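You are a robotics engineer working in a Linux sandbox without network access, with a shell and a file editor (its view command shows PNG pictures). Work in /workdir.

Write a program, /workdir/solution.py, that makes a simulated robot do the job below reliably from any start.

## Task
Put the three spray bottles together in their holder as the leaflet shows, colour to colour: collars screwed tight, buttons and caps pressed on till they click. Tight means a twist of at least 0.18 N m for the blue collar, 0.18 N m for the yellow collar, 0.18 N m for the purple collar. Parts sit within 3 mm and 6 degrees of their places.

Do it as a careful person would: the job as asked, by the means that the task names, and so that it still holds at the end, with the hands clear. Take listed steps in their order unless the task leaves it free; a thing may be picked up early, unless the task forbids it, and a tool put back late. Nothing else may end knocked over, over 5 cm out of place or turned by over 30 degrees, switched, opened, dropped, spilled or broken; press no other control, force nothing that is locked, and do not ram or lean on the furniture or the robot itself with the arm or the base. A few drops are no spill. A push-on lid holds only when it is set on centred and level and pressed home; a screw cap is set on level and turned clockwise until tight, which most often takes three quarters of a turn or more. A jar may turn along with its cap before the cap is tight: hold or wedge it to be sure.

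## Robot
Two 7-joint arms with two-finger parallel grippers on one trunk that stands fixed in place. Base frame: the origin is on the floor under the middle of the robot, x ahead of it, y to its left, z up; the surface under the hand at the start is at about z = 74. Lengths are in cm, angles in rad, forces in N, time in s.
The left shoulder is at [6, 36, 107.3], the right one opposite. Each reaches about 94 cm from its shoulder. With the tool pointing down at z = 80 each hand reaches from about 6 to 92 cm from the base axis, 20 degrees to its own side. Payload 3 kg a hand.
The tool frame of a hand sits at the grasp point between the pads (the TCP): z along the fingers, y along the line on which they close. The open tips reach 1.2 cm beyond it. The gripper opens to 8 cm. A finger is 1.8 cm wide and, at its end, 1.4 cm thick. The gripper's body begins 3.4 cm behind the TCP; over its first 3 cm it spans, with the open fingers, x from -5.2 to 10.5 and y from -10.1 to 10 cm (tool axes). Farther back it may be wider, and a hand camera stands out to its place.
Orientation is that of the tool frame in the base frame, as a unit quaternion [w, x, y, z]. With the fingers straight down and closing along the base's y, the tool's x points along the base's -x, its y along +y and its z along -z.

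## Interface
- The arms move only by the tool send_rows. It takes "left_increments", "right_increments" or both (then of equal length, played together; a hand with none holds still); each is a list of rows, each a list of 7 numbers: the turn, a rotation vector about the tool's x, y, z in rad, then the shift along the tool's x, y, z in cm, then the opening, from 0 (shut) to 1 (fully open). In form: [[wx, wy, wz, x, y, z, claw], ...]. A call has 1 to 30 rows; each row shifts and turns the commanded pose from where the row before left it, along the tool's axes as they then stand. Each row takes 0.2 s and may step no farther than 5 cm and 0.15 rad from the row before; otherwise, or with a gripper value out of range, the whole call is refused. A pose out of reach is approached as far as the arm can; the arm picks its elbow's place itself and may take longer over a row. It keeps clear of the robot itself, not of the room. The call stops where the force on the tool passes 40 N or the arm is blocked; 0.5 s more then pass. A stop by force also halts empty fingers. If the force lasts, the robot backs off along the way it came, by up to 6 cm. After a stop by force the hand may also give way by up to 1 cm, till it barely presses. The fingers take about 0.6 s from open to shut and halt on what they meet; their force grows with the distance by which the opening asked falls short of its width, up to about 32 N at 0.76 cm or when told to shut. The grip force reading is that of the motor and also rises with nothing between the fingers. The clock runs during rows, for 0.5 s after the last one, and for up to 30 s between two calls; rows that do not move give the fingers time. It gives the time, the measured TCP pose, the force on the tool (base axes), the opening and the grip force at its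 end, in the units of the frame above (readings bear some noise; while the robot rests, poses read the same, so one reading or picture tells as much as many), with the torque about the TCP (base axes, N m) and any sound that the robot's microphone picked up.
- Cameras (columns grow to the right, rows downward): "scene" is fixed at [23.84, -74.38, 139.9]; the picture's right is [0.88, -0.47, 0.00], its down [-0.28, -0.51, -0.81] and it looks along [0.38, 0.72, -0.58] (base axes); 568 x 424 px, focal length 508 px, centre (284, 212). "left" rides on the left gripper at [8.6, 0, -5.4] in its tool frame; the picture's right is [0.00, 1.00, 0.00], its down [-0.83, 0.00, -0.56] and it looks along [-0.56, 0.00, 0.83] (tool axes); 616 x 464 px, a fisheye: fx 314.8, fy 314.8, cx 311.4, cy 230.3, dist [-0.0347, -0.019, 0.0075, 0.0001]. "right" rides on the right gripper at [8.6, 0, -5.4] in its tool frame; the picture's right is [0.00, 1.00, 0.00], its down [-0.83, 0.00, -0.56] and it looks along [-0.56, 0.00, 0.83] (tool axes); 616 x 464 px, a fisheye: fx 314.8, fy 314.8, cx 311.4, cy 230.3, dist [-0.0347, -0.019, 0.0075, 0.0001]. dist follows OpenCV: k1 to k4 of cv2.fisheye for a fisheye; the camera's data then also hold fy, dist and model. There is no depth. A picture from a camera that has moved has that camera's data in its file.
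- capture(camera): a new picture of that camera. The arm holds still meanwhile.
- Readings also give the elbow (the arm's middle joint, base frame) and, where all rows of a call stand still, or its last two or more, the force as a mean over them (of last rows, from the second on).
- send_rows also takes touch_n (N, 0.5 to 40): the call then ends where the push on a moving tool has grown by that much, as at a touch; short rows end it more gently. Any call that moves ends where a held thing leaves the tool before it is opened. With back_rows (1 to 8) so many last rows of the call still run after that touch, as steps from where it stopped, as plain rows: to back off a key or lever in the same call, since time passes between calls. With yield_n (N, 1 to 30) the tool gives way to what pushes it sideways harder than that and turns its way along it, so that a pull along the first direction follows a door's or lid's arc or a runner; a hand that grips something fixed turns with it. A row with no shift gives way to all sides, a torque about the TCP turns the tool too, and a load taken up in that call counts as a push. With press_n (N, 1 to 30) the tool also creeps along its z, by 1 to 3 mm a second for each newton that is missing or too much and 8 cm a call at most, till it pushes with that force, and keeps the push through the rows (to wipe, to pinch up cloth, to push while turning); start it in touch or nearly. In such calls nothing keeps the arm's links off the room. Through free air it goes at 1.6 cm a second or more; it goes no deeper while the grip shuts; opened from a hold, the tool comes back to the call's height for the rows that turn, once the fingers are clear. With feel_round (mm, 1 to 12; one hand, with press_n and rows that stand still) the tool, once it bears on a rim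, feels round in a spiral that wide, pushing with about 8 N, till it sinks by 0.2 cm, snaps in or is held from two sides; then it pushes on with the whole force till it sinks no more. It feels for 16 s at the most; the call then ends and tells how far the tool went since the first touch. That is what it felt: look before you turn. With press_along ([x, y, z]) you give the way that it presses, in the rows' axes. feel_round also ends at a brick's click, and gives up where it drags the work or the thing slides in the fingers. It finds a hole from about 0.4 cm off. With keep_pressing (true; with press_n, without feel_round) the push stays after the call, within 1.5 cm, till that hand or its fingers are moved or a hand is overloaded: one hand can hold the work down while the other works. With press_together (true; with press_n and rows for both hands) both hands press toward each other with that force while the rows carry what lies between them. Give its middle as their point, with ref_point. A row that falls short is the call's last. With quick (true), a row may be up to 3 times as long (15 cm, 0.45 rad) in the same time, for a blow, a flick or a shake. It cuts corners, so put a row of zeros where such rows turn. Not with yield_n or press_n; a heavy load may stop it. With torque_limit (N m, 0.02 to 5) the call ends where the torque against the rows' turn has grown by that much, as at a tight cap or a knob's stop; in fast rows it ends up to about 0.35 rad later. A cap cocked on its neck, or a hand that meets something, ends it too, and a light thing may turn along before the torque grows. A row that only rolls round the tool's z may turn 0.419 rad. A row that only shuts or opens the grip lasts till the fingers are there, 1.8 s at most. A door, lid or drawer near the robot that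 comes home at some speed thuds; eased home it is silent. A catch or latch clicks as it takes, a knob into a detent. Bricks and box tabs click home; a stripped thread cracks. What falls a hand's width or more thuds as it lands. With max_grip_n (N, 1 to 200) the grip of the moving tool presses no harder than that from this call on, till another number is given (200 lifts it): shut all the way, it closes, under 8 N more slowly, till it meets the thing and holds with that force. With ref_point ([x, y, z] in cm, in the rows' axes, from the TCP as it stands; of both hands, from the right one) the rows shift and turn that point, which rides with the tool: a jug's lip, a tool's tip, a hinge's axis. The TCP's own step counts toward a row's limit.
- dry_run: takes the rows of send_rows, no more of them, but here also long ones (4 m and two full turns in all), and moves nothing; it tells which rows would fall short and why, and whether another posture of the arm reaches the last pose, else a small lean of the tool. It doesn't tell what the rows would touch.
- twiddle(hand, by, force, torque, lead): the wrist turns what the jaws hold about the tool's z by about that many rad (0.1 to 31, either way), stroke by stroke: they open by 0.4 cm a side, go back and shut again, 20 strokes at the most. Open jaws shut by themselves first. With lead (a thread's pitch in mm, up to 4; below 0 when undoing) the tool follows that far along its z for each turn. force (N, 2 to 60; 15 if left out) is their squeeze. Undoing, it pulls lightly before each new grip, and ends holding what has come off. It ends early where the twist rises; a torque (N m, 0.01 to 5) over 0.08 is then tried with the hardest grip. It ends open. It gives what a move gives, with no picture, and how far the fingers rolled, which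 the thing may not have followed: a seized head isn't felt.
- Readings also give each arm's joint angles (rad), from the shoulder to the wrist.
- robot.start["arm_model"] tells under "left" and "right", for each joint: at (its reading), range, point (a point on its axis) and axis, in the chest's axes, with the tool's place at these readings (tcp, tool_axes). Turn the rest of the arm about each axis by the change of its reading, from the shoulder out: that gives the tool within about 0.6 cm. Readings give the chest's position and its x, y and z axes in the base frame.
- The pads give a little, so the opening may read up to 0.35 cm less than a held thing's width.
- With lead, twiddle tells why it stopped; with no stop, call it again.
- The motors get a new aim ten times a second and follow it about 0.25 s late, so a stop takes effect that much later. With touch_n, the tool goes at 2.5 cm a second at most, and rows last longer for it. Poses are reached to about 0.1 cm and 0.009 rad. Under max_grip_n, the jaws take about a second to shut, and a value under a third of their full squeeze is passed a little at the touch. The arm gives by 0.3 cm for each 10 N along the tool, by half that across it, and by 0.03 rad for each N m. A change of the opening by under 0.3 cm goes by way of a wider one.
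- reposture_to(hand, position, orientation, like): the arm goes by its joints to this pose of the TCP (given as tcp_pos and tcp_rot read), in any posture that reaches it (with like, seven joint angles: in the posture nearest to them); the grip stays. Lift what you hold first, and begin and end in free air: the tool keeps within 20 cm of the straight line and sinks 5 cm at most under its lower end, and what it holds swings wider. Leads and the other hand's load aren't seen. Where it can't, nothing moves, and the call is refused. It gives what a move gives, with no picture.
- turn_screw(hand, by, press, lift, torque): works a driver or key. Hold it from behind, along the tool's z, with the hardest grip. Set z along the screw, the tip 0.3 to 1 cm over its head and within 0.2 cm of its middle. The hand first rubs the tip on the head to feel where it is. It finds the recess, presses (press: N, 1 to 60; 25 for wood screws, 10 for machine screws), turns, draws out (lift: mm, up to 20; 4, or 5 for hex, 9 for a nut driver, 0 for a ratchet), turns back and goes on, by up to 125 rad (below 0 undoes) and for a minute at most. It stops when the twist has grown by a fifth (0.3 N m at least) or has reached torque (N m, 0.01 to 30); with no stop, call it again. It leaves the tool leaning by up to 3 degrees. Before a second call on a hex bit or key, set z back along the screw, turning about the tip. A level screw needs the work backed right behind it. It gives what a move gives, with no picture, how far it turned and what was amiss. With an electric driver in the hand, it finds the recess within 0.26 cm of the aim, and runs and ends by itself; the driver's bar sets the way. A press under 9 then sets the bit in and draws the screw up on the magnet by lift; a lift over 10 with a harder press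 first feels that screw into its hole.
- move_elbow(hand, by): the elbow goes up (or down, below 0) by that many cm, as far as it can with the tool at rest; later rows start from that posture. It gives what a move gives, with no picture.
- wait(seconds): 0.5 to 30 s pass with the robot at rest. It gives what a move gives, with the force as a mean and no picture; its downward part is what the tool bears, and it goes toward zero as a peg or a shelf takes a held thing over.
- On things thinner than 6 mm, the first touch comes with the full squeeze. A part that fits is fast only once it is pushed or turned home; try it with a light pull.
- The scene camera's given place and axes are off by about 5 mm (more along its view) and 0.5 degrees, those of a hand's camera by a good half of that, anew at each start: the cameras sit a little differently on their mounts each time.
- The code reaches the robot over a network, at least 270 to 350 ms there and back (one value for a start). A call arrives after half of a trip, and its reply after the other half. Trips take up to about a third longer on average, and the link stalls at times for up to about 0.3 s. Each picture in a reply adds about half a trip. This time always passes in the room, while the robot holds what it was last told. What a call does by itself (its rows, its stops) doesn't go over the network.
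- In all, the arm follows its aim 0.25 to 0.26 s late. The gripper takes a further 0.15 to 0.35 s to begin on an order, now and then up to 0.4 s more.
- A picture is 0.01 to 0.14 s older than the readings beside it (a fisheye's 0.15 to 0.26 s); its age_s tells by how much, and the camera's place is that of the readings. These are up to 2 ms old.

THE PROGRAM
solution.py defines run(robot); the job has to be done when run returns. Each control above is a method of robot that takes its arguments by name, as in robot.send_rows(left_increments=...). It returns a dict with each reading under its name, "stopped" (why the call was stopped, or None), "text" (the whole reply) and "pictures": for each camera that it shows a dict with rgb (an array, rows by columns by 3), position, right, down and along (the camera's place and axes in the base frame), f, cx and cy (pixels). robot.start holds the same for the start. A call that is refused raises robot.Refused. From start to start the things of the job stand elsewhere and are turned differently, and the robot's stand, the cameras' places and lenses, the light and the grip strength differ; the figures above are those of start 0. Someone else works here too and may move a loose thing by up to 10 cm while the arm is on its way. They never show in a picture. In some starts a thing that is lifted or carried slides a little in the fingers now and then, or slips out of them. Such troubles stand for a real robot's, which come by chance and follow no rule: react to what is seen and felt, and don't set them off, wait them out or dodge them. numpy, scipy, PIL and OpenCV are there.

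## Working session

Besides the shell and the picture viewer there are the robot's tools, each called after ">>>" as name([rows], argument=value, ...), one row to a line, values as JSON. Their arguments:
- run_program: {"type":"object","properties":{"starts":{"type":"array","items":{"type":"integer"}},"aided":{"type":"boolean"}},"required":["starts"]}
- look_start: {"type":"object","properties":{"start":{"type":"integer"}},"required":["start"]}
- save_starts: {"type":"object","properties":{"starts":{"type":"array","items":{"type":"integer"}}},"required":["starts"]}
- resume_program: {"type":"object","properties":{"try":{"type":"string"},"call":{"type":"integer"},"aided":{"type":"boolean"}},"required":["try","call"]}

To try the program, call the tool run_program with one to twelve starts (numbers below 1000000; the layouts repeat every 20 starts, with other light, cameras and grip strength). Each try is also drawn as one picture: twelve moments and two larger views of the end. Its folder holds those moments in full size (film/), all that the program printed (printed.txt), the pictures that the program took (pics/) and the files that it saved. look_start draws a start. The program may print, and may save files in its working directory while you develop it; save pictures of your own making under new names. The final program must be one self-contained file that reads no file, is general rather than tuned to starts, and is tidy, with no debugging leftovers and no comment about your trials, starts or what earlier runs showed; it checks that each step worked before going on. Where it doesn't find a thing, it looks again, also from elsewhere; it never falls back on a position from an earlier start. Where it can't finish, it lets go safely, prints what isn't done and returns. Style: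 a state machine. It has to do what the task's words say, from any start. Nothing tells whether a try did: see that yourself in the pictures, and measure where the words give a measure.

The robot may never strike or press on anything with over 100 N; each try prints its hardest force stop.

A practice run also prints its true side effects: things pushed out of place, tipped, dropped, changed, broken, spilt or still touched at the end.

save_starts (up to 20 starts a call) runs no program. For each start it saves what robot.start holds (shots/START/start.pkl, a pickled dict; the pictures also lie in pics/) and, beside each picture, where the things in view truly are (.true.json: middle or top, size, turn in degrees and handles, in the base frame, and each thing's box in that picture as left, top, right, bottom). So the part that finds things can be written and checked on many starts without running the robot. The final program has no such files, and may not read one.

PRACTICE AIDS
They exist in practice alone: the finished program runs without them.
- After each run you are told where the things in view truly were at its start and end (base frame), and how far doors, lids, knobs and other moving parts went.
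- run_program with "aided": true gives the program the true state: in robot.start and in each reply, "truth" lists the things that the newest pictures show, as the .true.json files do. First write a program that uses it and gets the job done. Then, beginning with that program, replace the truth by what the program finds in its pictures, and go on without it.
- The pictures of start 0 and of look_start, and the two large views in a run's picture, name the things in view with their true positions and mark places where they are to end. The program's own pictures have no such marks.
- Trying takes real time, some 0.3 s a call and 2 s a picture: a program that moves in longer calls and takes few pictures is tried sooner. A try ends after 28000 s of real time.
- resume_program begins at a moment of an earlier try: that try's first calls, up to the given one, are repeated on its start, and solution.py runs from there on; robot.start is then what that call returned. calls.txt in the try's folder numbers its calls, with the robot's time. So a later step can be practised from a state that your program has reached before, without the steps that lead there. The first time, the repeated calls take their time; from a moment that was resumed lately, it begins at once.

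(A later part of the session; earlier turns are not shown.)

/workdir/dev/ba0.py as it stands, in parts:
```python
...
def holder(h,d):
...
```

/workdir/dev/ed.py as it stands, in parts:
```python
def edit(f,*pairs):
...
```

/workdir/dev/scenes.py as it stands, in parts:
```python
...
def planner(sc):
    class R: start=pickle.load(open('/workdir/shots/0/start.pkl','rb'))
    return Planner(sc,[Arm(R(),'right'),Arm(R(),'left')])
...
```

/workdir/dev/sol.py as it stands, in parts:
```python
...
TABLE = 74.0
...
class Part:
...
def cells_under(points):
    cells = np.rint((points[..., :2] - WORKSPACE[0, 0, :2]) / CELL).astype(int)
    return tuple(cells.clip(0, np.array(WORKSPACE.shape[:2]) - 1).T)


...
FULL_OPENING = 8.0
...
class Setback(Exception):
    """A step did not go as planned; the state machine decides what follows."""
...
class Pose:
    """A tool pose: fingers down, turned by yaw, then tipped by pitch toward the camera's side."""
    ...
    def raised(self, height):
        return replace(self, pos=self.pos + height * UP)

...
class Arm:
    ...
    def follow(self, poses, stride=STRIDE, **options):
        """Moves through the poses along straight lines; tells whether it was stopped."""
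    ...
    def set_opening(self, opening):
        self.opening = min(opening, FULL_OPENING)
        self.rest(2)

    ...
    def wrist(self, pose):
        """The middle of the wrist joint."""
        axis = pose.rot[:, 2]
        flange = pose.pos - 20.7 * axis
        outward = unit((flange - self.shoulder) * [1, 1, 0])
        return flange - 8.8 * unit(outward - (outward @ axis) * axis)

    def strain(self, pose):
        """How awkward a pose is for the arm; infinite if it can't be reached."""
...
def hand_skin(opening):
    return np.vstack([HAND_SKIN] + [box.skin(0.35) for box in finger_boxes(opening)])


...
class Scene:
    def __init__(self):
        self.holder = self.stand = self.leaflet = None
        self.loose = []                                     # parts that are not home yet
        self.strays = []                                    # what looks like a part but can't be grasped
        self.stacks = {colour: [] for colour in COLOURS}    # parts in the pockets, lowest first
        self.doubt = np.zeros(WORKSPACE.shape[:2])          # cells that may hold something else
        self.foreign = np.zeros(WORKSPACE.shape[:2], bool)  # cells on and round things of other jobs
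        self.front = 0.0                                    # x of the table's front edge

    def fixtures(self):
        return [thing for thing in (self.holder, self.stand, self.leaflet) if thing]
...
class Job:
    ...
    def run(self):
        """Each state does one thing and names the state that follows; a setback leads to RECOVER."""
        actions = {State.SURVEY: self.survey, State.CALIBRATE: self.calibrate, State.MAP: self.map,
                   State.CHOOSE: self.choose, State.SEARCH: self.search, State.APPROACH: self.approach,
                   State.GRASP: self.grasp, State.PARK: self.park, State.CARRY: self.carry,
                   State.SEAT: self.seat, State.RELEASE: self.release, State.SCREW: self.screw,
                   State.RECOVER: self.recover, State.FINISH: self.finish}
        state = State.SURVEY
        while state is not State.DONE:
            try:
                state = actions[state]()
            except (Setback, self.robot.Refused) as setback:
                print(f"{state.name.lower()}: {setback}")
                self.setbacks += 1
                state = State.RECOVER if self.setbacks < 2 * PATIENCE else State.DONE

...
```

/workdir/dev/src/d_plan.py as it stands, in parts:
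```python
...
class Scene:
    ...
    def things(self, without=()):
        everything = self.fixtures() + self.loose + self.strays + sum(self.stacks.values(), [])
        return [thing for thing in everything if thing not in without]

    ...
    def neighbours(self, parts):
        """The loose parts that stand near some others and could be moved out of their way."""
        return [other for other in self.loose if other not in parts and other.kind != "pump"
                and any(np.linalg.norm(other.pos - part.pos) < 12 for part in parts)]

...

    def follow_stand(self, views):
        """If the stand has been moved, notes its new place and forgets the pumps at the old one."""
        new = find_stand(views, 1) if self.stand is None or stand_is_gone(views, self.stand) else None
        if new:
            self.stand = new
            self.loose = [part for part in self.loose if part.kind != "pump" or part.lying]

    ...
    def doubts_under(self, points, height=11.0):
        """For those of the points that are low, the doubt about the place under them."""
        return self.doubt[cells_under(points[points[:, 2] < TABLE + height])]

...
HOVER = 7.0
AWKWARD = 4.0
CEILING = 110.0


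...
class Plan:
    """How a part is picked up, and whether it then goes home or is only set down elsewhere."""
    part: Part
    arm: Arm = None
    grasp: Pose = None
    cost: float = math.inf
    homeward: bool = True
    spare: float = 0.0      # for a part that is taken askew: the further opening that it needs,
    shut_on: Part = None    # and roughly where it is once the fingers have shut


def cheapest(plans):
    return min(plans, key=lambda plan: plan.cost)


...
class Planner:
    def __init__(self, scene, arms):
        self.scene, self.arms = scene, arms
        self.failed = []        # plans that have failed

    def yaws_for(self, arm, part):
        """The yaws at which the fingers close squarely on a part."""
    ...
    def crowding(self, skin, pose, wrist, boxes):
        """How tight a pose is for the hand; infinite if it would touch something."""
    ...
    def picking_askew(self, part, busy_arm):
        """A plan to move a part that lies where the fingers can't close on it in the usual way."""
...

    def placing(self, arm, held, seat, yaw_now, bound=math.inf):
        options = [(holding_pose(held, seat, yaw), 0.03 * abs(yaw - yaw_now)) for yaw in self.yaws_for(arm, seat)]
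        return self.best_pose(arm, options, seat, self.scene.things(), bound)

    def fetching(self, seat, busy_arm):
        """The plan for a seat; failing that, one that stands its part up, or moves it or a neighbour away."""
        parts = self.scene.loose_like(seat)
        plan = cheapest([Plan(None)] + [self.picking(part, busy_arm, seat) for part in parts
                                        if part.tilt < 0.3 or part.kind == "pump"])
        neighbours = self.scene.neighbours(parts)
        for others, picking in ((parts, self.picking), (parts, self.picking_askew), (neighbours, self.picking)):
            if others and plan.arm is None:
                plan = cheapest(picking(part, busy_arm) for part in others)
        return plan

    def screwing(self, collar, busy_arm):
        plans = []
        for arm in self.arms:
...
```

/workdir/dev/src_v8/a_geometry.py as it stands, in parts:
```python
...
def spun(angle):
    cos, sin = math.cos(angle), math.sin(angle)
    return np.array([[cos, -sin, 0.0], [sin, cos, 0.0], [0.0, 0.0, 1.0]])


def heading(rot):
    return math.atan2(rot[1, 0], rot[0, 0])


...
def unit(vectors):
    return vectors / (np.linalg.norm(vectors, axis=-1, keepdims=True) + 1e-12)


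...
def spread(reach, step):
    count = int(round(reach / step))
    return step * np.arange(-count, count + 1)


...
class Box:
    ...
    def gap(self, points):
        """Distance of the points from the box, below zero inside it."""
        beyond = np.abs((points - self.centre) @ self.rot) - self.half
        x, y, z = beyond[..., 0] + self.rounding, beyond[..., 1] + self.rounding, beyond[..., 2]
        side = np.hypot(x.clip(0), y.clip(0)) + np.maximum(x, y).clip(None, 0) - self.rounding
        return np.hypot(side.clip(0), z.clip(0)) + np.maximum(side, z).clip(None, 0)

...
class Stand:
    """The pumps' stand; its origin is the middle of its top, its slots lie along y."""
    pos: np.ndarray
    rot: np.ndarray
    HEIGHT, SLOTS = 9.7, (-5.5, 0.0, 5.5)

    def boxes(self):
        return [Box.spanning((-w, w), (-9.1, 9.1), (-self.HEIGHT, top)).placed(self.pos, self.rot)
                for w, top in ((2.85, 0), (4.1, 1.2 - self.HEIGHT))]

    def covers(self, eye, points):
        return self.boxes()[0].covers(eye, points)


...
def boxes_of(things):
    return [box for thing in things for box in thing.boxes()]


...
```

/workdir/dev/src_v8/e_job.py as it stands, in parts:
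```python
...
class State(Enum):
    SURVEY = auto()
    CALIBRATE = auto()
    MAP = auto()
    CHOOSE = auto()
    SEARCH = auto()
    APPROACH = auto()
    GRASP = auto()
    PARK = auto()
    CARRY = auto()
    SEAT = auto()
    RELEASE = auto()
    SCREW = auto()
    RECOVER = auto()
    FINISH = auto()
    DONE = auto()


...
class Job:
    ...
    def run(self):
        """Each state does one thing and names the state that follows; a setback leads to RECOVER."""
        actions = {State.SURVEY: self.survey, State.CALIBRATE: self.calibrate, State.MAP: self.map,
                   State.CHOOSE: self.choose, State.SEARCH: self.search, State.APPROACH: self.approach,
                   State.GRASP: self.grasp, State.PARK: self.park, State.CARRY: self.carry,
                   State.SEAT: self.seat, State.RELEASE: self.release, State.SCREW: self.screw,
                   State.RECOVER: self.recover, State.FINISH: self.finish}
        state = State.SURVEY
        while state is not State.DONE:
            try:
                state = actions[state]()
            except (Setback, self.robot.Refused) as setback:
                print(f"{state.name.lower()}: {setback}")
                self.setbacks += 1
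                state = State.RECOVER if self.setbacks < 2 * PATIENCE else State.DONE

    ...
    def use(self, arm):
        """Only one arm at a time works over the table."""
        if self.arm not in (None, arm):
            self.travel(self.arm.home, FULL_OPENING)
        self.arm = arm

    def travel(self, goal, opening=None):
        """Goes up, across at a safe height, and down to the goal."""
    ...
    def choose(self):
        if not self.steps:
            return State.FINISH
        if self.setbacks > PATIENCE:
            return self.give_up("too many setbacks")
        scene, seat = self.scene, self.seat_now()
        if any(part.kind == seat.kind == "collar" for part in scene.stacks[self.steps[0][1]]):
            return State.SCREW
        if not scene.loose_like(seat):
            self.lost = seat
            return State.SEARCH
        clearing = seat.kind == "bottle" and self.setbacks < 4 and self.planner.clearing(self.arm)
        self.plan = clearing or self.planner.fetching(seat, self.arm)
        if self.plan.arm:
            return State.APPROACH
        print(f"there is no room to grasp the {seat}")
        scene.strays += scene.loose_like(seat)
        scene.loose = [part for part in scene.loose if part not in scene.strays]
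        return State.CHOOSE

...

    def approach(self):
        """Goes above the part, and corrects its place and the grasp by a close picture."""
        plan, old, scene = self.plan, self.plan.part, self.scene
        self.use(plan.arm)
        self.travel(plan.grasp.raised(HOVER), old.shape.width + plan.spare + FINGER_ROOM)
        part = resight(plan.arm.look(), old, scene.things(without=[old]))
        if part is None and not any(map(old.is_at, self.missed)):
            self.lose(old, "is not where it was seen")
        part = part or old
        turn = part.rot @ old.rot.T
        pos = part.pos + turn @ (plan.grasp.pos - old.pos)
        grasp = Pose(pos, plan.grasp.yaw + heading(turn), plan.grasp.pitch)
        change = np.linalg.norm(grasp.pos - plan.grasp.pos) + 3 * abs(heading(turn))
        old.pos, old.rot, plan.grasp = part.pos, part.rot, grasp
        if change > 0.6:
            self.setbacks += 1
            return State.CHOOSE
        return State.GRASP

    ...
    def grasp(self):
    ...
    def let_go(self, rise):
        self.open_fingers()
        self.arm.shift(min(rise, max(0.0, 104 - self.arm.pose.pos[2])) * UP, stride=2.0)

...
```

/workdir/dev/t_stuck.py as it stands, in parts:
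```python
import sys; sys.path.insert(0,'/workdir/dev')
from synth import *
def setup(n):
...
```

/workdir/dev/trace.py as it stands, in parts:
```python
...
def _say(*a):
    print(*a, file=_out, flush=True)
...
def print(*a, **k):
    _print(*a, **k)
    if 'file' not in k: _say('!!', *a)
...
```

View /tmp/a.png

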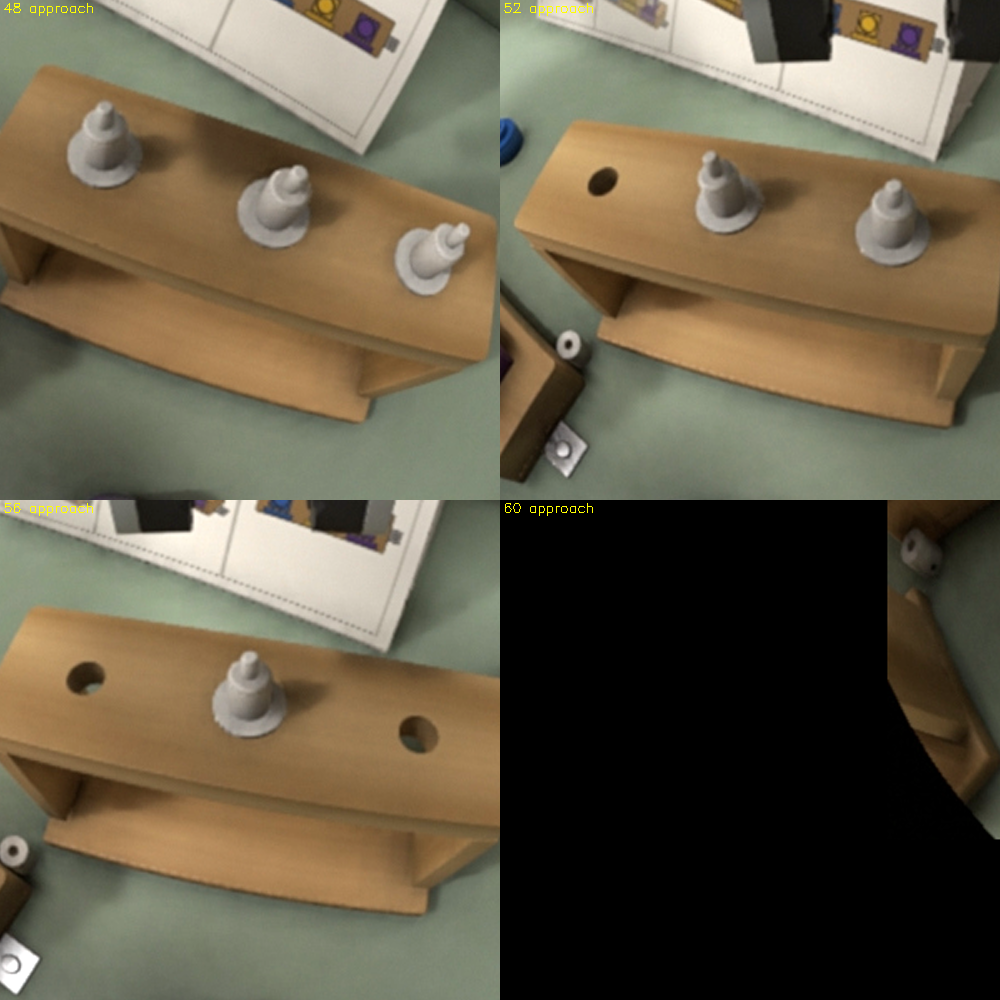

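```bash
cd /workdir; export OMP_NUM_THREADS=1 OPENBLAS_NUM_THREADS=1; cp -r dev/src dev/src_v9; cat > /tmp/e.py <<'E'
import sys; sys.path.insert(0,'/workdir/dev')
from ed import edit
edit('a_geometry.py',
('''    HEIGHT, SLOTS = 9.7, (-5.5, 0.0, 5.5)
''','''    HEIGHT, WIDTH, SLOTS = 9.7, 5.7, (-5.5, 0.0, 5.5)
'''),
('''((2.85, 0), (4.1, 1.2 - self.HEIGHT))]''','''((self.WIDTH / 2, 0), (4.1, 1.2 - self.HEIGHT))]'''))
edit('d_plan.py',
('''    def follow_stand(self, views):
''','''    def stand_with_pumps(self):
        frame = self.stand.boxes()[0]
        return [self.stand] + [part for part in self.loose if not part.lying and frame.gap(part.pos) < 0.5]

    def shift_stand(self, shift):
        for thing in self.stand_with_pumps():
            thing.pos = thing.pos + shift

    def follow_stand(self, views):
'''),
('''AWKWARD = 4.0
''','''AWKWARD = 4.0
STAND_SHIFT = 4.0       # how far the pumps' stand may be slid and still be at its place
'''),
('''    """How a part is picked up, and whether it then goes home or is only set down elsewhere."""
''','''    """How a part is picked up, and whether it then goes home or is only set down elsewhere."""
'''),
('''    shut_on: Part = None    # and roughly where it is once the fingers have shut
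''','''    shut_on: Part = None    # and roughly where it is once the fingers have shut
    slid_to: Pose = None    # if the grasp is on the stand instead, which is in the part's way: where it leads
'''),
('''        self.failed = []        # plans that have failed
''','''        self.failed = []        # plans that have failed
        self.may_slide = True   # the stand is slid once at the most
'''),
('''    def placing(self, arm, held, seat, yaw_now, bound=math.inf):
''','''    def sliding(self, part, busy_arm):
        """A plan to slide the pumps' stand a little, if the hand then has room for a part."""
        scene, stand = self.scene, self.scene.stand
        if not (stand and self.may_slide and stand.boxes()[0].gap(part.middle) < 12):
            return Plan(part)
        boxes = boxes_of(scene.things(without=scene.stand_with_pumps()))
        for angle in (0.0, 0.6, -0.6, 1.2, -1.2):
            shift = STAND_SHIFT * spun(angle) @ unit((stand.pos - part.middle) * [1, 1, 0])
            skin = np.vstack([box.skin(1.0) for box in stand.boxes()]) + shift
            if min(box.gap(skin).min() for box in boxes) < 0.5 or scene.doubts_under(skin).max() > 0.5:
                continue
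            scene.shift_stand(shift)
            freed = self.picking(part, busy_arm).arm or self.picking_askew(part, busy_arm).arm
            scene.shift_stand(-shift)
            if freed and (plan := cheapest(self.stand_grasps(part, shift, boxes))).cost < math.inf:
                return plan
        return Plan(part)

    def stand_grasps(self, part, shift, boxes):
        """The ways to take the stand by its top, with the hand above its pumps, and to shift it."""
        stand, skin = self.scene.stand, hand_skin(FULL_OPENING)
        yaws = heading(stand.rot) + math.pi / 2 + spread(2 * math.pi, math.pi)
        for arm, slot, yaw in itertools.product(self.arms, Stand.SLOTS, yaws):
            start = Pose(stand.pos + stand.rot @ [0, slot, 0], yaw, 0.0)
            end = replace(start, pos=start.pos + shift)
            cost = sum(arm.strain(pose) + self.crowding(skin, pose, arm.wrist(pose), boxes) for pose in (start, end))
            yield Plan(part, arm, start, cost + 0.1 * abs(slot), False, slid_to=end)

    def placing(self, arm, held, seat, yaw_now, bound=math.inf):
'''),
('''        """The plan for a seat; failing that, one that stands its part up, or moves it or a neighbour away."""
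''','''        """The plan for a seat; failing that, one that stands its part up, or moves it or what blocks it."""
'''),
('''        neighbours = self.scene.neighbours(parts)
        for others, picking in ((parts, self.picking), (parts, self.picking_askew), (neighbours, self.picking)):
            if others and plan.arm is None:
                plan = cheapest(picking(part, busy_arm) for part in others)
''','''        for others, planning in ((parts, self.picking), (parts, self.picking_askew),
                                 (self.scene.neighbours(parts), self.picking), (parts, self.sliding)):
            if others and plan.arm is None:
                plan = cheapest(planning(part, busy_arm) for part in others)
'''),
('''                        return plan
        return None''','''                        return plan
                if later.arm is None and (plan := self.sliding(part, busy_arm)).arm:
                    return plan
        return None'''))
edit('e_job.py',
('''    APPROACH = auto()
''','''    MAKE_ROOM = auto()
    APPROACH = auto()
'''),
('''                   State.CHOOSE: self.choose, State.SEARCH: self.search, State.APPROACH: self.approach,
                   State.GRASP: self.grasp, State.PARK: self.park, State.CARRY: self.carry,
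                   State.SEAT: self.seat, State.RELEASE: self.release, State.SCREW: self.screw,
                   State.RECOVER: self.recover, State.FINISH: self.finish}
''','''                   State.CHOOSE: self.choose, State.SEARCH: self.search, State.MAKE_ROOM: self.make_room,
                   State.APPROACH: self.approach, State.GRASP: self.grasp, State.PARK: self.park,
                   State.CARRY: self.carry, State.SEAT: self.seat, State.RELEASE: self.release,
                   State.SCREW: self.screw, State.RECOVER: self.recover, State.FINISH: self.finish}
'''),
('''            return State.APPROACH
        print''','''            return State.MAKE_ROOM if self.plan.slid_to else State.APPROACH
        print'''),
('''    def approach(self):
''','''    def make_room(self):
        """Slides the pumps' stand out of the way of a part."""
        arm, plan = self.plan.arm, self.plan
        self.use(arm)
        self.travel(plan.grasp.raised(HOVER), FULL_OPENING)
        self.planner.may_slide = False
        if arm.follow([plan.grasp], stride=1.0, touch_n=4):
            raise Setback("the stand was not reached")
        arm.set_opening(0.0)
        if abs(arm.width - Stand.WIDTH) > 0.5:
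            raise Setback("the stand was not between the fingers")
        arm.follow([plan.slid_to], stride=0.25, touch_n=8)
        self.scene.shift_stand((arm.pose.pos - plan.grasp.pos) * [1, 1, 0])
        self.let_go(HOVER)
        return State.CHOOSE

    def approach(self):
'''))
E
python /tmp/e.py; dev/build.sh trace; cat > /tmp/t6.py <<'E'
import sys; sys.path.insert(0,'/workdir/dev')
from t_stuck import *
def f(n):
    sc,P,seat,p=setup(n); t=time.time(); out=[]
    for k in range(4):
        pl=P.fetching(seat,None)
        if not pl.arm: out.append('STUCK'); break
        if pl.slid_to: out.append(f'slide {pl.arm.name} {pl.cost:.1f} {(pl.slid_to.pos-pl.grasp.pos).round(1)}'); sc.shift_stand(pl.slid_to.pos-pl.grasp.pos); P.may_slide=False
        elif pl.part is p: out.append(f'ok {pl.cost:.1f}'); break
        else: sc.loose.remove(pl.part); out.append('nb')
    return n,p.kind,out,round(time.time()-t)
from multiprocessing import Pool
with Pool(2) as pool:
    for r in pool.imap(f,[30,39,66,122,263,278,363,377,436,531,534,535,223]): print(r)
E
python /tmp/t6.py; cat dev/drops.py dev/askew.py
```

```text
(30, 'pump', ['nb', 'nb', 'slide right 0.1 [-2.9 -2.8  0. ]', 'ok 6.0'], 6)
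(39, 'pump', ['STUCK'], 9)
(66, 'button', ['nb', 'nb', 'STUCK'], 8)
(122, 'pump', ['nb', 'nb', 'nb', 'STUCK'], 13)
(263, 'button', ['nb', 'STUCK'], 9)
(278, 'button', ['nb', 'STUCK'], 18)
(363, 'button', ['nb', 'slide right 0.1 [3.9 0.9 0. ]', 'ok 8.6'], 3)
(377, 'button', ['nb', 'slide right 0.1 [ 0.1 -4.   0. ]', 'ok 19.8'], 7)
(436, 'pump', ['nb', 'slide right 0.1 [ 1.  -3.9  0. ]', 'ok 12.9'], 13)
(531, 'pump', ['nb', 'slide right 0.1 [ 3.7 -1.5  0. ]', 'ok 5.4'], 12)
(534, 'pump', ['nb', 'slide right 0.1 [-0.7 -3.9  0. ]', 'ok 6.4'], 6)
(535, 'pump', ['nb', 'slide right 0.1 [3.1 2.5 0. ]', 'ok 5.0'], 9)
(223, 'pump', ['nb', 'STUCK'], 7)

# ---- practice harness: lets parts fall in mid-carry
_carry, _DROPS = Job.carry, {}
_KINDS = ORDER[:2]
def _carry2(self):
    if not _DROPS:
        _DROPS['rng'] = rng = np.random.default_rng(int(abs(self.robot.start['left_tcp_pos'][0]) * 100) + int(self.robot.start['pictures']['scene']['rgb'].sum()) % 1000)
        _DROPS['todo'] = [(kind, COLOURS[rng.integers(3)]) for kind in _KINDS] + [('pump', COLOURS[rng.integers(3)])]
    rng, arm = _DROPS['rng'], self.arm
    if self.steps[0] in _DROPS['todo'] and self.plan.part.tilt < 0.3:
        _DROPS['todo'].remove(self.steps[0]); seat = self.seat_now()
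        goal, _ = self.planner.placing(arm, self.held, seat, arm.pose.yaw)
        first, *way = self.planner.crossing(arm, goal.raised(seat.shape.entry + 2.0), arm.width, self.held)
        arm.follow([first], 1.5); k = int(rng.uniform(0.15, 0.9) * len(way))
        if k: arm.follow(way[:k], 1.5)
        arm.opening = arm.width + 2; arm.follow(way[k:k + 3], 1.5); arm.rest(2); arm.set_opening(0.0)
        _say('INJECTED DROP', self.held, arm.pose.pos); self.check_grip()
    return _carry(self)
Job.carry = _carry2

# ---- practice harness: takes the first lying pump and bottle by a random other hold
_fetch, _ASKEW, _holds = Planner.fetching, set(), askew_holds
def _fetch2(self, seat, busy):
    global askew_holds
    for part in self.scene.loose_like(seat):
        if part.lying and part.kind not in _ASKEW:
            rng = np.random.default_rng(int(abs(part.pos[0]) * 100))
            askew_holds = lambda p: [h for h in _holds(p) if rng.uniform() < 0.15]
            plan = self.picking_askew(part, busy); askew_holds = _holds
            if plan.arm:
                _ASKEW.add(part.kind); _say('INJECTED ASKEW', _plan(0, 0, plan), part.rot[:, 2], plan.shut_on.rot[:, 2], plan.spare); return plan
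    return _fetch(self, seat, busy)
Planner.fetching = _fetch2
```

```bash
cd /workdir; export OMP_NUM_THREADS=1 OPENBLAS_NUM_THREADS=1; cat > /tmp/t7.py <<'E'
import sys; sys.path.insert(0,'/workdir/dev')
from t_stuck import *
for n in (39,66,122,263):
    sc,P,seat,p=setup(n); stand=sc.stand
    for q in sc.neighbours([p]): sc.loose.remove(q)
    th=sc.things(without=sc.stand_with_pumps())
    print(n,p,p.middle,stand.pos)
    for a in (0,.6,-.6,1.2,-1.2,1.8,-1.8):
        s=4*spun(a)@unit((stand.pos-p.middle)*[1,1,0]); skin=np.vstack([b.skin(1.0) for b in stand.boxes()])+s
        g=sorted((round(min(b.gap(skin).min() for b in t.boxes()),1),str(t)[:10]) for t in th)[0]
        sc.shift_stand(s); ok=bool(P.picking(p,None).arm or P.picking_askew(p,None).arm); sc.shift_stand(-s)
        print('  ',a,s,g,sc.doubts_under(skin).max(),(sc.doubts_under(skin)>.5).sum(),ok)
E
python /tmp/t7.py
```

```text
39 pump [ 63.29 -15.32  75.29] [ 56.3 -21.7  83.7]
   0 [-2.96 -2.7   0.  ] (np.float64(1.6), 'Holder(pos') 0.0 0 False
   0.6 [-0.92 -3.89  0.  ] (np.float64(3.4), 'Holder(pos') 0.0 0 False
   -0.6 [-3.96 -0.56  0.  ] (np.float64(-0.6), 'Holder(pos') 0.0 0 True
   1.2 [ 1.44 -3.73  0.  ] (np.float64(3.0), 'pump') 0.0 0 False
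   -1.2 [-3.58  1.78  0.  ] (np.float64(-1.2), 'Holder(pos') 0.0 0 False
   1.8 [ 3.3  -2.27  0.  ] (np.float64(0.8), 'pump') 0.0 0 False
   -1.8 [-1.95  3.49  0.  ] (np.float64(0.2), 'Holder(pos') 0.0 0 False
66 button [ 49.35 -35.17  74.72] [ 54.87 -44.48  83.7 ]
   0 [ 2.04 -3.44  0.  ] (np.float64(2.4), 'purple cap') 1.0 135 True
   0.6 [ 3.63 -1.69  0.  ] (np.float64(0.0), 'purple cap') 1.0 87 True
   -0.6 [-0.26 -3.99  0.  ] (np.float64(3.7), 'button') 1.0 101 True
   1.2 [3.95 0.65 0.  ] (np.float64(-1.2), 'purple cap') 0.0 0 True
   -1.2 [-2.47 -3.15  0.  ] (np.float64(2.8), 'button') 1.0 51 True
   1.8 [2.89 2.77 0.  ] (np.float64(-0.2), 'purple cap') 0.0 0 True
   -1.8 [-3.81 -1.21  0.  ] (np.float64(0.7), 'button') 0.0 0 True
122 pump [ 48.18 -22.72  75.29] [ 50.06 -36.18  83.7 ]
   0 [ 0.55 -3.96  0.  ] (np.float64(7.4), 'pump') 1.0 31 False
   0.6 [ 2.69 -2.96  0.  ] (np.float64(6.5), 'pump') 1.0 21 False
   -0.6 [-1.78 -3.58  0.  ] (np.float64(6.8), 'pump') 1.0 20 False
   1.2 [ 3.89 -0.92  0.  ] (np.float64(4.9), 'pump') 0.0 0 False
   -1.2 [-3.49 -1.95  0.  ] (np.float64(5.0), 'pump') 1.0 3 True
   1.8 [3.73 1.44 0.  ] (np.float64(2.7), 'pump') 0.0 0 False
   -1.8 [-3.98  0.36  0.  ] (np.float64(2.7), 'pump') 0.0 0 True
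263 button [ 46.28 -27.11  74.73] [ 50.56 -36.65  83.7 ]
   0 [ 1.64 -3.65  0.  ] (np.float64(4.3), 'button') 0.0 0 False
   0.6 [ 3.41 -2.09  0.  ] (np.float64(3.3), 'button') 0.0 0 False
   -0.6 [-0.71 -3.94  0.  ] (np.float64(4.1), 'button') 0.0 0 False
   1.2 [3.99 0.2  0.  ] (np.float64(1.9), 'button') 0.0 0 False
   -1.2 [-2.81 -2.85  0.  ] (np.float64(2.5), 'button') 0.0 0 False
   1.8 [3.18 2.42 0.  ] (np.float64(0.9), 'button') 0.0 0 False
   -1.8 [-3.93 -0.76  0.  ] (np.float64(0.3), 'button') 0.0 0 False
```

```bash
cd /workdir; export OMP_NUM_THREADS=1 OPENBLAS_NUM_THREADS=1; cat > /tmp/e.py <<'E'
import sys; sys.path.insert(0,'/workdir/dev')
from ed import edit
edit('d_plan.py',
('''        for angle in (0.0, 0.6, -0.6, 1.2, -1.2):
''','''        for angle in sorted(spread(1.8, 0.6), key=abs):
'''),
('''< 0.5 or scene.doubts_under(skin).max() > 0.5:''','''< 0.5 or scene.foreign[cells_under(skin)].any():'''))
E
python /tmp/e.py; cat > dev/slide.py <<'E'


# ---- practice harness: slides the stand once, as if a part lay by it
_fetch_s = Planner.fetching
def _fetch_s2(self, seat, busy):
    rng = np.random.default_rng(int(abs(self.scene.holder.pos[0]) * 1000) % 1000)
    kind = ('pump', 'pump', 'button', 'bottle')[rng.integers(4)]
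    if self.may_slide and seat.kind == kind:
        a = rng.uniform(-3.2, 3.2); stand = self.scene.stand
        ghost = Part('button', 'white', np.r_[(stand.pos + 14 * spun(a)[:, 0])[:2], TABLE])
        pk = self.picking; self.picking = lambda *a, **k: Plan(ghost, self.arms[0]); plan = self.sliding(ghost, busy); del self.picking
        _say('INJECTED SLIDE', plan.arm and (plan.arm.name, plan.grasp.pos, plan.slid_to.pos, stand.pos))
        if plan.arm: return plan
    return _fetch_s(self, seat, busy)
Planner.fetching = _fetch_s2
E
dev/build.sh trace slide; python /tmp/t6.py
```

```text
(30, 'pump', ['nb', 'nb', 'slide right 0.1 [-0.8 -3.9  0. ]', 'ok 4.9'], 6)
(39, 'pump', ['STUCK'], 10)
(66, 'button', ['nb', 'nb', 'slide right 0.1 [ 2.  -3.4  0. ]', 'ok 0.9'], 8)
(122, 'pump', ['nb', 'nb', 'nb', 'slide right 0.1 [-3.5 -2.   0. ]'], 16)
(263, 'button', ['nb', 'STUCK'], 11)
(278, 'button', ['nb', 'STUCK'], 19)
(363, 'button', ['nb', 'slide right 0.1 [3.9 0.9 0. ]', 'ok 8.6'], 3)
(377, 'button', ['nb', 'slide right 0.1 [ 0.1 -4.   0. ]', 'ok 19.8'], 6)
(436, 'pump', ['nb', 'slide right 0.1 [ 1.  -3.9  0. ]', 'ok 12.9'], 12)
(531, 'pump', ['nb', 'slide right 0.1 [-0.1 -4.   0. ]', 'ok 6.2'], 10)
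(534, 'pump', ['nb', 'slide right 0.1 [-0.7 -3.9  0. ]', 'ok 6.4'], 6)
(535, 'pump', ['nb', 'slide right 0.1 [3.1 2.5 0. ]', 'ok 5.0'], 8)
(223, 'pump', ['nb', 'STUCK'], 8)
```

>>> run_program(starts=[19,6,2,14], aided=true)

```text
start 19: the program ran to its end; ended at 1082 s after 447 calls; force stops 0; side effects: none; picture: runs/044_start19/film.png
truly, at the start (base frame, cm): blue bottle middle [50.0, -2.5, 78.6], turned -94.0 degrees; spray pump middle [54.7, -16.5, 80.9], turned -73.0 degrees; yellow bottle middle [33.2, -3.1, 78.6], turned -138.0 degrees; spray pump middle [56.3, -21.7, 80.9], turned -73.0 degrees; purple bottle middle [41.0, 39.4, 78.6], turned 82.0 degrees; spray pump middle [57.9, -27.0, 80.9], turned -73.0 degrees; blue collar middle [55.4, 4.3, 75.1], turned -118.0 degrees; spray button middle [31.5, -35.6, 74.7], turned 166.0 degrees; blue cap middle [35.8, -12.7, 75.8], turned 158.0 degrees; yellow collar middle [35.7, 25.7, 75.1], turned 162.0 degrees; spray button middle [35.7, -34.5, 74.7], turned 54.0 degrees; yellow cap middle [37.9, 5.2, 75.8], turned 1.0 degrees; purple collar middle [31.8, 5.7, 75.1], turned -11.0 degrees; spray button middle [49.6, -9.2, 74.7], turned 49.0 degrees; purple cap middle [45.1, -24.8, 75.8], turned -140.0 degrees; pump stand middle [56.3, -21.7, 78.8], turned -73.0 degrees
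truly, at the end (base frame, cm): blue bottle middle [43.8, 6.5, 79.4], turned 179.0 degrees; yellow bottle middle [43.8, -2.0, 79.4], turned 179.0 degrees; purple bottle middle [43.8, -10.5, 79.4], turned 88.0 degrees; blue collar middle [43.8, 6.5, 83.9], turned 148.0 degrees; blue cap middle [43.8, 6.5, 86.4], turned 124.0 degrees; yellow collar middle [43.8, -2.0, 83.9], turned 124.0 degrees; yellow cap middle [43.8, -2.0, 86.4], turned 46.0 degrees; purple collar middle [43.8, -10.5, 83.9], turned -48.0 degrees; purple cap middle [43.8, -10.5, 86.4], turned -174.0 degrees; peg stand middle [53.8, 66.0, 77.4], turned -90.0 degrees; pump stand middle [53.2, -24.2, 78.8], turned -73.0 degrees
all three bottles are put together

start 6: the program ran to its end; ended at 1209 s after 495 calls; force stops 0; side effects: none; picture: runs/044_start6/film.png
truly, at the start (base frame, cm): blue bottle middle [63.4, 25.9, 78.6], turned 50.0 degrees; spray pump middle [54.6, -39.0, 80.9], turned -87.0 degrees; yellow bottle middle [64.0, -20.9, 78.6], turned 110.0 degrees; spray pump middle [54.9, -44.5, 80.9], turned -87.0 degrees; purple bottle middle [39.8, 19.1, 78.6], turned -17.0 degrees; spray pump middle [55.2, -50.0, 80.9], turned -87.0 degrees; blue collar middle [64.0, -7.5, 75.1], turned -112.0 degrees; spray button middle [47.8, -12.7, 74.7], turned 177.0 degrees; blue cap middle [45.7, -43.3, 75.8], turned 171.0 degrees; yellow collar middle [41.3, -3.1, 75.1], turned -65.0 degrees; spray button middle [59.3, -10.2, 74.7], turned 86.0 degrees; yellow cap middle [42.9, -25.4, 75.8], turned -77.0 degrees; purple collar middle [38.3, -11.0, 75.1], turned 166.0 degrees; spray button middle [60.4, -30.6, 74.7], turned -72.0 degrees; purple cap middle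 [62.8, -35.4, 75.8], turned 166.0 degrees; pump stand middle [54.9, -44.5, 78.8], turned -87.0 degrees
truly, at the end (base frame, cm): blue bottle middle [53.8, -3.5, 79.4], turned -1.0 degrees; spray pump middle [53.8, -3.5, 81.2], turned -59.0 degrees; yellow bottle middle [53.7, -12.0, 79.4], turned 180.0 degrees; purple bottle middle [53.8, -20.5, 79.4], turned -2.0 degrees; blue collar middle [53.8, -3.5, 83.9], turned 133.0 degrees; blue cap middle [45.7, -43.3, 75.8], turned 171.0 degrees; yellow collar middle [53.7, -12.0, 83.9], turned -89.0 degrees; spray button middle [53.8, -3.5, 86.6], turned -41.0 degrees; yellow cap middle [53.7, -12.0, 86.4], turned 123.0 degrees; purple collar middle [53.8, -20.5, 83.9], turned 25.0 degrees; purple cap middle [53.8, -20.5, 86.4], turned 39.0 degrees; dryer arm middle [42.9, 55.4, 75.9], turned -90.0 degrees; dryer arm middle [38.1, 55.4, 75.9], turned -90.0 degrees; dryer arm middle [47.7, 55.4, 75.9], turned -90.0 degrees; pump stand middle [51.7, -41.8, 78.8], turned -87.0 degrees; arm rest middle [45.3, 55.0, 75.2], turned -90.0 degrees
there is no room to grasp the blue cap
grasp: the yellow cap was not between the fingers
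not done: cap of the blue bottle: none was found that could be grasped

start 2: the program ran to its end; ended at 921 s after 390 calls; force stops 0; side effects: none; picture: runs/044_start2/film.png
truly, at the start (base frame, cm): blue bottle middle [56.2, -7.6, 78.6], turned -38.0 degrees; spray pump middle [49.6, -30.7, 80.9], turned -85.0 degrees; yellow bottle middle [53.0, 22.0, 78.6], turned -30.0 degrees; spray pump middle [50.1, -36.2, 80.9], turned -85.0 degrees; purple bottle middle [44.2, 37.8, 78.6], turned -112.0 degrees; spray pump middle [50.5, -41.7, 80.9], turned -85.0 degrees; blue collar middle [53.1, 4.5, 75.1], turned 175.0 degrees; spray button middle [37.3, -24.8, 74.7], turned 58.0 degrees; blue cap middle [37.0, -16.6, 75.8], turned -148.0 degrees; yellow collar middle [30.0, 5.3, 75.1], turned -20.0 degrees; spray button middle [30.8, -33.6, 74.7], turned -126.0 degrees; yellow cap middle [34.4, -39.9, 75.8], turned 168.0 degrees; purple collar middle [64.6, 20.9, 75.1], turned 128.0 degrees; spray button middle [53.2, -21.2, 74.7], turned -123.0 degrees; purple cap middle [35.1, -7.0, 75.8], turned 90.0 degrees; pump stand middle [50.1, -36.2, 78.8], turned -85.0 degrees
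truly, at the end (base frame, cm): blue bottle middle [43.9, 1.5, 79.4], turned -90.0 degrees; yellow bottle middle [43.8, -7.0, 79.4], turned -91.0 degrees; spray pump middle [43.9, -7.0, 81.2], turned -60.0 degrees; purple bottle middle [43.8, -15.5, 79.4], turned 179.0 degrees; spray pump middle [43.9, -15.5, 81.2], turned -29.0 degrees; blue collar middle [43.9, 1.5, 83.9], turned -122.0 degrees; spray button middle [43.9, -7.0, 86.6], turned 36.0 degrees; blue cap middle [43.9, 1.5, 86.4], turned 167.0 degrees; yellow collar middle [43.8, -7.0, 83.9], turned -125.0 degrees; spray button middle [43.9, -15.5, 86.6], turned -130.0 degrees; yellow cap middle [43.8, -7.0, 86.4], turned -152.0 degrees; purple collar middle [43.8, -15.5, 83.9], turned 78.0 degrees; purple cap middle [43.8, -15.5, 86.4], turned 135.0 degrees; blue sock peg middle [51.4, 54.1, 78.8], turned -90.0 degrees; pump stand middle [48.4, -38.4, 78.8], turned -86.0 degrees; peg stand middle [53.8, 61.0, 77.4], turned -90.0 degrees
all three bottles are put together

start 14: the program ran to its end; ended at 1110 s after 491 calls; force stops 0; side effects: none; picture: runs/044_start14/film.png
truly, at the start (base frame, cm): blue bottle middle [47.6, 25.8, 78.6], turned 138.0 degrees; spray pump middle [60.1, -19.1, 80.9], turned -109.0 degrees; yellow bottle middle [28.7, 11.4, 78.6], turned -128.0 degrees; spray pump middle [58.3, -24.3, 80.9], turned -109.0 degrees; purple bottle middle [51.2, 5.1, 78.6], turned -114.0 degrees; spray pump middle [56.5, -29.5, 80.9], turned -109.0 degrees; blue collar middle [62.7, 4.3, 75.1], turned -161.0 degrees; spray button middle [59.2, -9.9, 74.7], turned 135.0 degrees; blue cap middle [34.8, -25.4, 75.8], turned -44.0 degrees; yellow collar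 middle [33.2, 32.2, 75.1], turned 2.0 degrees; spray button middle [33.2, -11.3, 74.7], turned -13.0 degrees; yellow cap middle [27.6, -25.4, 75.8], turned 29.0 degrees; purple collar middle [35.1, -3.4, 75.1], turned 62.0 degrees; spray button middle [35.0, -16.5, 74.7], turned 4.0 degrees; purple cap middle [53.3, -4.0, 75.8], turned -161.0 degrees; pump stand middle [58.3, -24.3, 78.8], turned -109.0 degrees
truly, at the end (base frame, cm): blue bottle middle [43.8, 11.5, 79.4], turned 89.0 degrees; spray pump middle [43.8, 11.5, 81.2], turned -53.0 degrees; yellow bottle middle [43.9, 3.0, 79.4], turned 180.0 degrees; spray pump middle [43.8, -5.5, 81.2], turned -77.0 degrees; purple bottle middle [43.9, -5.6, 79.4], turned -90.0 degrees; spray pump middle [43.8, 3.0, 81.2], turned -57.0 degrees; blue collar middle [43.8, 11.5, 83.9], turned -141.0 degrees; spray button middle [43.8, -5.5, 86.6], turned 44.0 degrees; blue cap middle [43.8, 11.5, 86.4], turned -10.0 degrees; yellow collar middle [43.9, 3.0, 83.9], turned -39.0 degrees; spray button middle [43.8, 11.5, 86.6], turned 21.0 degrees; yellow cap middle [43.9, 3.0, 86.4], turned 40.0 degrees; purple collar middle [43.9, -5.6, 83.9], turned 3.0 degrees; spray button middle [43.8, 2.9, 86.6], turned 18.0 degrees; purple cap middle [43.9, -5.6, 86.4], turned 109.0 degrees; blue sock peg middle [51.4, 64.1, 78.8], turned -90.0 degrees
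grasp: the yellow collar was not between the fingers
all three bottles are put together
```

```bash
cd /workdir; for s in 19 6 2 14; do echo == $s; grep -A9 "INJECTED SLIDE" runs/044_start$s/trace.txt | cut -c1-230; done
```

```text
== 19
INJECTED SLIDE ('right', array([ 56.36, -21.72,  83.7 ]), array([ 53.26, -24.25,  83.7 ]), array([ 56.36, -21.72,  83.7 ]))
MAKE_ROOM [('pump', 'blue')] cpu 58
   l156 t=368.8 n=6 p=[ 44.05   6.66 106.05] y=-1.59 pt=-0.02 w=5.26 f=[0.  0.5 0.1] mz=0.03 q35=-1.2,-1.1
   l157 t=376.2 n=15 p=[ 41.88  52.08 105.98] y=0.00 pt=0.00 w=7.97 f=[ 0.1 -0.2  0.8] mz=0.0 q35=-0.3,-0.2
   r158 t=383.2 n=20 p=[ 56.43 -21.68  90.66] y=1.87 pt=-0.00 w=8.0 f=[0.8 0.3 0.6] mz=0.01 q35=0.2,-0.0
   r159 t=386.8 n=7 p=[ 56.26 -21.77  83.76] y=1.86 pt=0.01 w=8.0 f=[-1.1 -0.2  0.1] mz=-0.01 q35=0.1,-0.1 touch_n=4
   r160 t=388.9 n=2 p=[ 56.28 -21.76  83.77] y=1.86 pt=0.01 w=5.58 f=[ 0.3 -0.6  3.7] mz=0.18 q35=0.1,-0.1
   r161 t=392.9 n=16 p=[ 53.2  -24.23  83.75] y=1.86 pt=-0.00 w=5.58 f=[-0.6  0.1  2.2] mz=0.03 q35=0.1,-0.1 touch_n=8
   r162 t=394.9 n=2 p=[ 53.2  -24.24  83.75] y=1.86 pt=-0.00 w=6.68 f=[0.5 0.5 0.2] mz=0.0 q35=0.1,-0.1
   r163 t=396.6 n=4 p=[ 53.09 -24.25  90.76] y=1.86 pt=-0.00 w=6.68 f=[-0.3 -0.8  0.2] mz=0.01 q35=0.2,-0.0
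== 6
INJECTED SLIDE ('right', array([ 54.9, -44.4,  83.7]), array([ 51.88, -41.78,  83.7 ]), array([ 54.9, -44.4,  83.7]))
MAKE_ROOM [('bottle', 'purple')] cpu 29
   r70 t=165.6 n=1 p=[ 74.58 -32.17  90.8 ] y=-1.27 pt=0.10 w=8.0 f=[ 0.1 -0.1  0.4] mz=0.01 q35=-0.4,0.4
   r71 t=171.7 n=26 p=[ 54.84 -44.23  90.64] y=1.62 pt=0.00 w=8.0 f=[-0.7  0.1 -0.5] mz=0.04 q35=-0.1,0.0
   r72 t=175.3 n=7 p=[ 54.93 -44.43  83.63] y=1.63 pt=-0.00 w=8.0 f=[0.2 0.  0. ] mz=-0.03 q35=-0.1,0.1 touch_n=4
   r73 t=177.5 n=2 p=[ 54.86 -44.44  83.62] y=1.63 pt=-0.00 w=5.59 f=[-0.7  0.2 -0.3] mz=-0.1 q35=-0.1,0.1
   r74 t=181.5 n=16 p=[ 51.78 -41.82  83.61] y=1.63 pt=0.00 w=5.59 f=[1.6 0.7 1.9] mz=-0.09 q35=-0.1,0.1 touch_n=8
   r75 t=183.2 n=2 p=[ 51.76 -41.81  83.6 ] y=1.63 pt=0.00 w=6.66 f=[ 0.3  0.9 -0.5] mz=0.01 q35=-0.1,0.1
   r76 t=184.8 n=4 p=[ 51.8  -41.64  90.64] y=1.63 pt=0.00 w=6.66 f=[ 0.2  0.6 -0.6] mz=0.02 q35=-0.1,0.0
CHOOSE [('bottle', 'purple')] cpu 29
== 2
INJECTED SLIDE ('right', array([ 50.06, -36.25,  83.7 ]), array([ 47.71, -39.5 ,  83.7 ]), array([ 50.06, -36.25,  83.7 ]))
MAKE_ROOM [('button', 'blue')] cpu 28
   l257 t=669.5 n=5 p=[ 43.68 -15.36 106.1 ] y=-1.24 pt=0.00 w=4.49 f=[-0.4 -0.4 -0.1] mz=0.01 q35=0.5,-0.1
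   l258 t=674.3 n=20 p=[ 42.38  51.94 106.04] y=0.00 pt=-0.00 w=7.98 f=[ 0.7 -0.2 -0.7] mz=0.01 q35=-0.2,-0.1
   r259 t=678.7 n=18 p=[ 49.89 -36.27  90.7 ] y=1.65 pt=-0.00 w=8.03 f=[ 0.   0.4 -0.7] mz=0.01 q35=-1.0,-0.1
   r260 t=682.3 n=8 p=[ 50.24 -36.25  83.64] y=1.65 pt=0.00 w=8.03 f=[0.1 0.7 0.3] mz=-0.01 q35=-0.8,0.5 touch_n=4
   r261 t=684.6 n=2 p=[ 50.22 -36.25  83.64] y=1.65 pt=-0.00 w=5.61 f=[0.2 0.  0.8] mz=-0.15 q35=-0.8,0.5
   r262 t=688.1 n=17 p=[ 48.41 -38.5   83.64] y=1.65 pt=-0.00 w=5.61 f=[-0.4  0.5 -0.4] mz=0.04 q35=-0.9,0.5 touch_n=8 TOUCH
   r263 t=689.5 n=2 p=[ 48.43 -38.47  83.57] y=1.65 pt=0.00 w=6.67 f=[-0.4  0.5 -0.3] mz=-0.02 q35=-0.9,0.5
   r264 t=691.1 n=4 p=[ 48.49 -38.52  90.65] y=1.65 pt=0.00 w=6.67 f=[ 0.5 -0.1  0.3] mz=0.01 q35=-1.1,-0.2
== 14
INJECTED SLIDE ('right', array([ 58.27, -24.26,  83.7 ]), array([ 54.97, -22.  ,  83.7 ]), array([ 58.27, -24.26,  83.7 ]))
MAKE_ROOM [('bottle', 'purple')] cpu 16
   r40 t=92.8 n=21 p=[ 58.21 -24.36  90.69] y=1.24 pt=0.00 w=7.97 f=[ 0.   0.8 -0.3] mz=0.0 q35=0.3,-0.1
   r41 t=96.4 n=7 p=[ 58.05 -24.32  83.68] y=1.24 pt=0.00 w=7.97 f=[-0.2 -0.3 -0.4] mz=0.03 q35=0.2,-0.2 touch_n=4
   r42 t=98.0 n=2 p=[ 58.09 -24.29  83.72] y=1.24 pt=0.00 w=5.59 f=[0.3 0.5 0. ] mz=0.05 q35=0.2,-0.2
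   r43 t=100.7 n=16 p=[ 56.87 -23.28  83.7 ] y=1.24 pt=0.00 w=5.59 f=[1.  0.5 0.8] mz=0.07 q35=0.2,-0.2 touch_n=8 TOUCH
   r44 t=102.3 n=2 p=[ 56.86 -23.4   83.62] y=1.24 pt=-0.00 w=6.69 f=[0.7 0.7 0.1] mz=0.0 q35=0.2,-0.2
   r45 t=104.1 n=4 p=[ 56.83 -23.44  90.56] y=1.24 pt=-0.00 w=6.69 f=[0.6 0.3 0.7] mz=0.0 q35=0.3,-0.1
CHOOSE [('bottle', 'purple')] cpu 16
   clearing None
```

```bash
cd /workdir; export OMP_NUM_THREADS=1 OPENBLAS_NUM_THREADS=1; cat > /tmp/e.py <<'E'
import sys; sys.path.insert(0,'/workdir/dev')
from ed import edit
edit('d_plan.py',
('''STAND_SHIFT = 4.0       # how far the pumps' stand may be slid and still be at its place
''','''STAND_SHIFT = 3.8       # how far from its place the pumps' stand may be left
'''),
('''        self.may_slide = True   # the stand is slid once at the most
''',''),
('''        self.front = 0.0                                    # x of the table's front edge
''','''        self.front = 0.0                                    # x of the table's front edge
        self.stand_shift = np.zeros(3)                      # how far the hand has moved the stand
'''),
('''            thing.pos = thing.pos + shift
''','''            thing.pos = thing.pos + shift
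        self.stand_shift += shift
'''),
('''        if not (stand and self.may_slide and stand.boxes()[0].gap(part.middle) < 12):
''','''        if not stand or stand.boxes()[0].gap(part.middle) > 12 or any(plan.slid_to for plan in self.failed):
'''),
('''unit((stand.pos - part.middle) * [1, 1, 0])
''','''unit((stand.pos - part.middle) * [1, 1, 0]) - scene.stand_shift
'''))
edit('e_job.py',
('''        self.planner.may_slide = False
''','''        self.setbacks += 1
'''),
('''        arm.follow([plan.slid_to], stride=0.25, touch_n=8)
''','''        arm.follow([plan.grasp.raised(0.3), plan.slid_to.raised(0.3), plan.slid_to], stride=0.25, touch_n=8)
'''))
E
python /tmp/e.py; sed -i 's/if self.may_slide and seat.kind == kind:/if not self.scene.stand_shift.any() and seat.kind == kind:/' dev/slide.py; sed -i 's/; P.may_slide=False//' /tmp/t6.py; dev/build.sh trace slide; python /tmp/t6.py; awk 'length>118' dev/sol.py
```

```text
(30, 'pump', ['nb', 'nb', 'slide right 0.1 [-0.8 -3.7  0. ]', 'ok 4.9'], 6)
(39, 'pump', ['STUCK'], 10)
(66, 'button', ['nb', 'nb', 'slide right 0.1 [ 1.9 -3.3  0. ]', 'ok 1.0'], 8)
(122, 'pump', ['nb', 'nb', 'nb', 'slide right 0.1 [-3.3 -1.9  0. ]'], 13)
(263, 'button', ['nb', 'STUCK'], 9)
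(278, 'button', ['nb', 'STUCK'], 17)
(363, 'button', ['nb', 'slide right 0.1 [3.7 0.9 0. ]', 'ok 8.6'], 3)
(377, 'button', ['nb', 'slide right 0.1 [ 0.1 -3.8  0. ]', 'ok 20.3'], 6)
(436, 'pump', ['nb', 'slide right 0.1 [ 0.9 -3.7  0. ]', 'ok 14.6'], 11)
(531, 'pump', ['nb', 'slide right 0.1 [-0.1 -3.8  0. ]', 'ok 6.2'], 10)
(534, 'pump', ['nb', 'slide right 0.1 [-0.7 -3.7  0. ]', 'ok 6.4'], 6)
(535, 'pump', ['nb', 'slide right 0.1 [2.9 2.4 0. ]', 'ok 5.2'], 8)
(223, 'pump', ['nb', 'STUCK'], 8)
```

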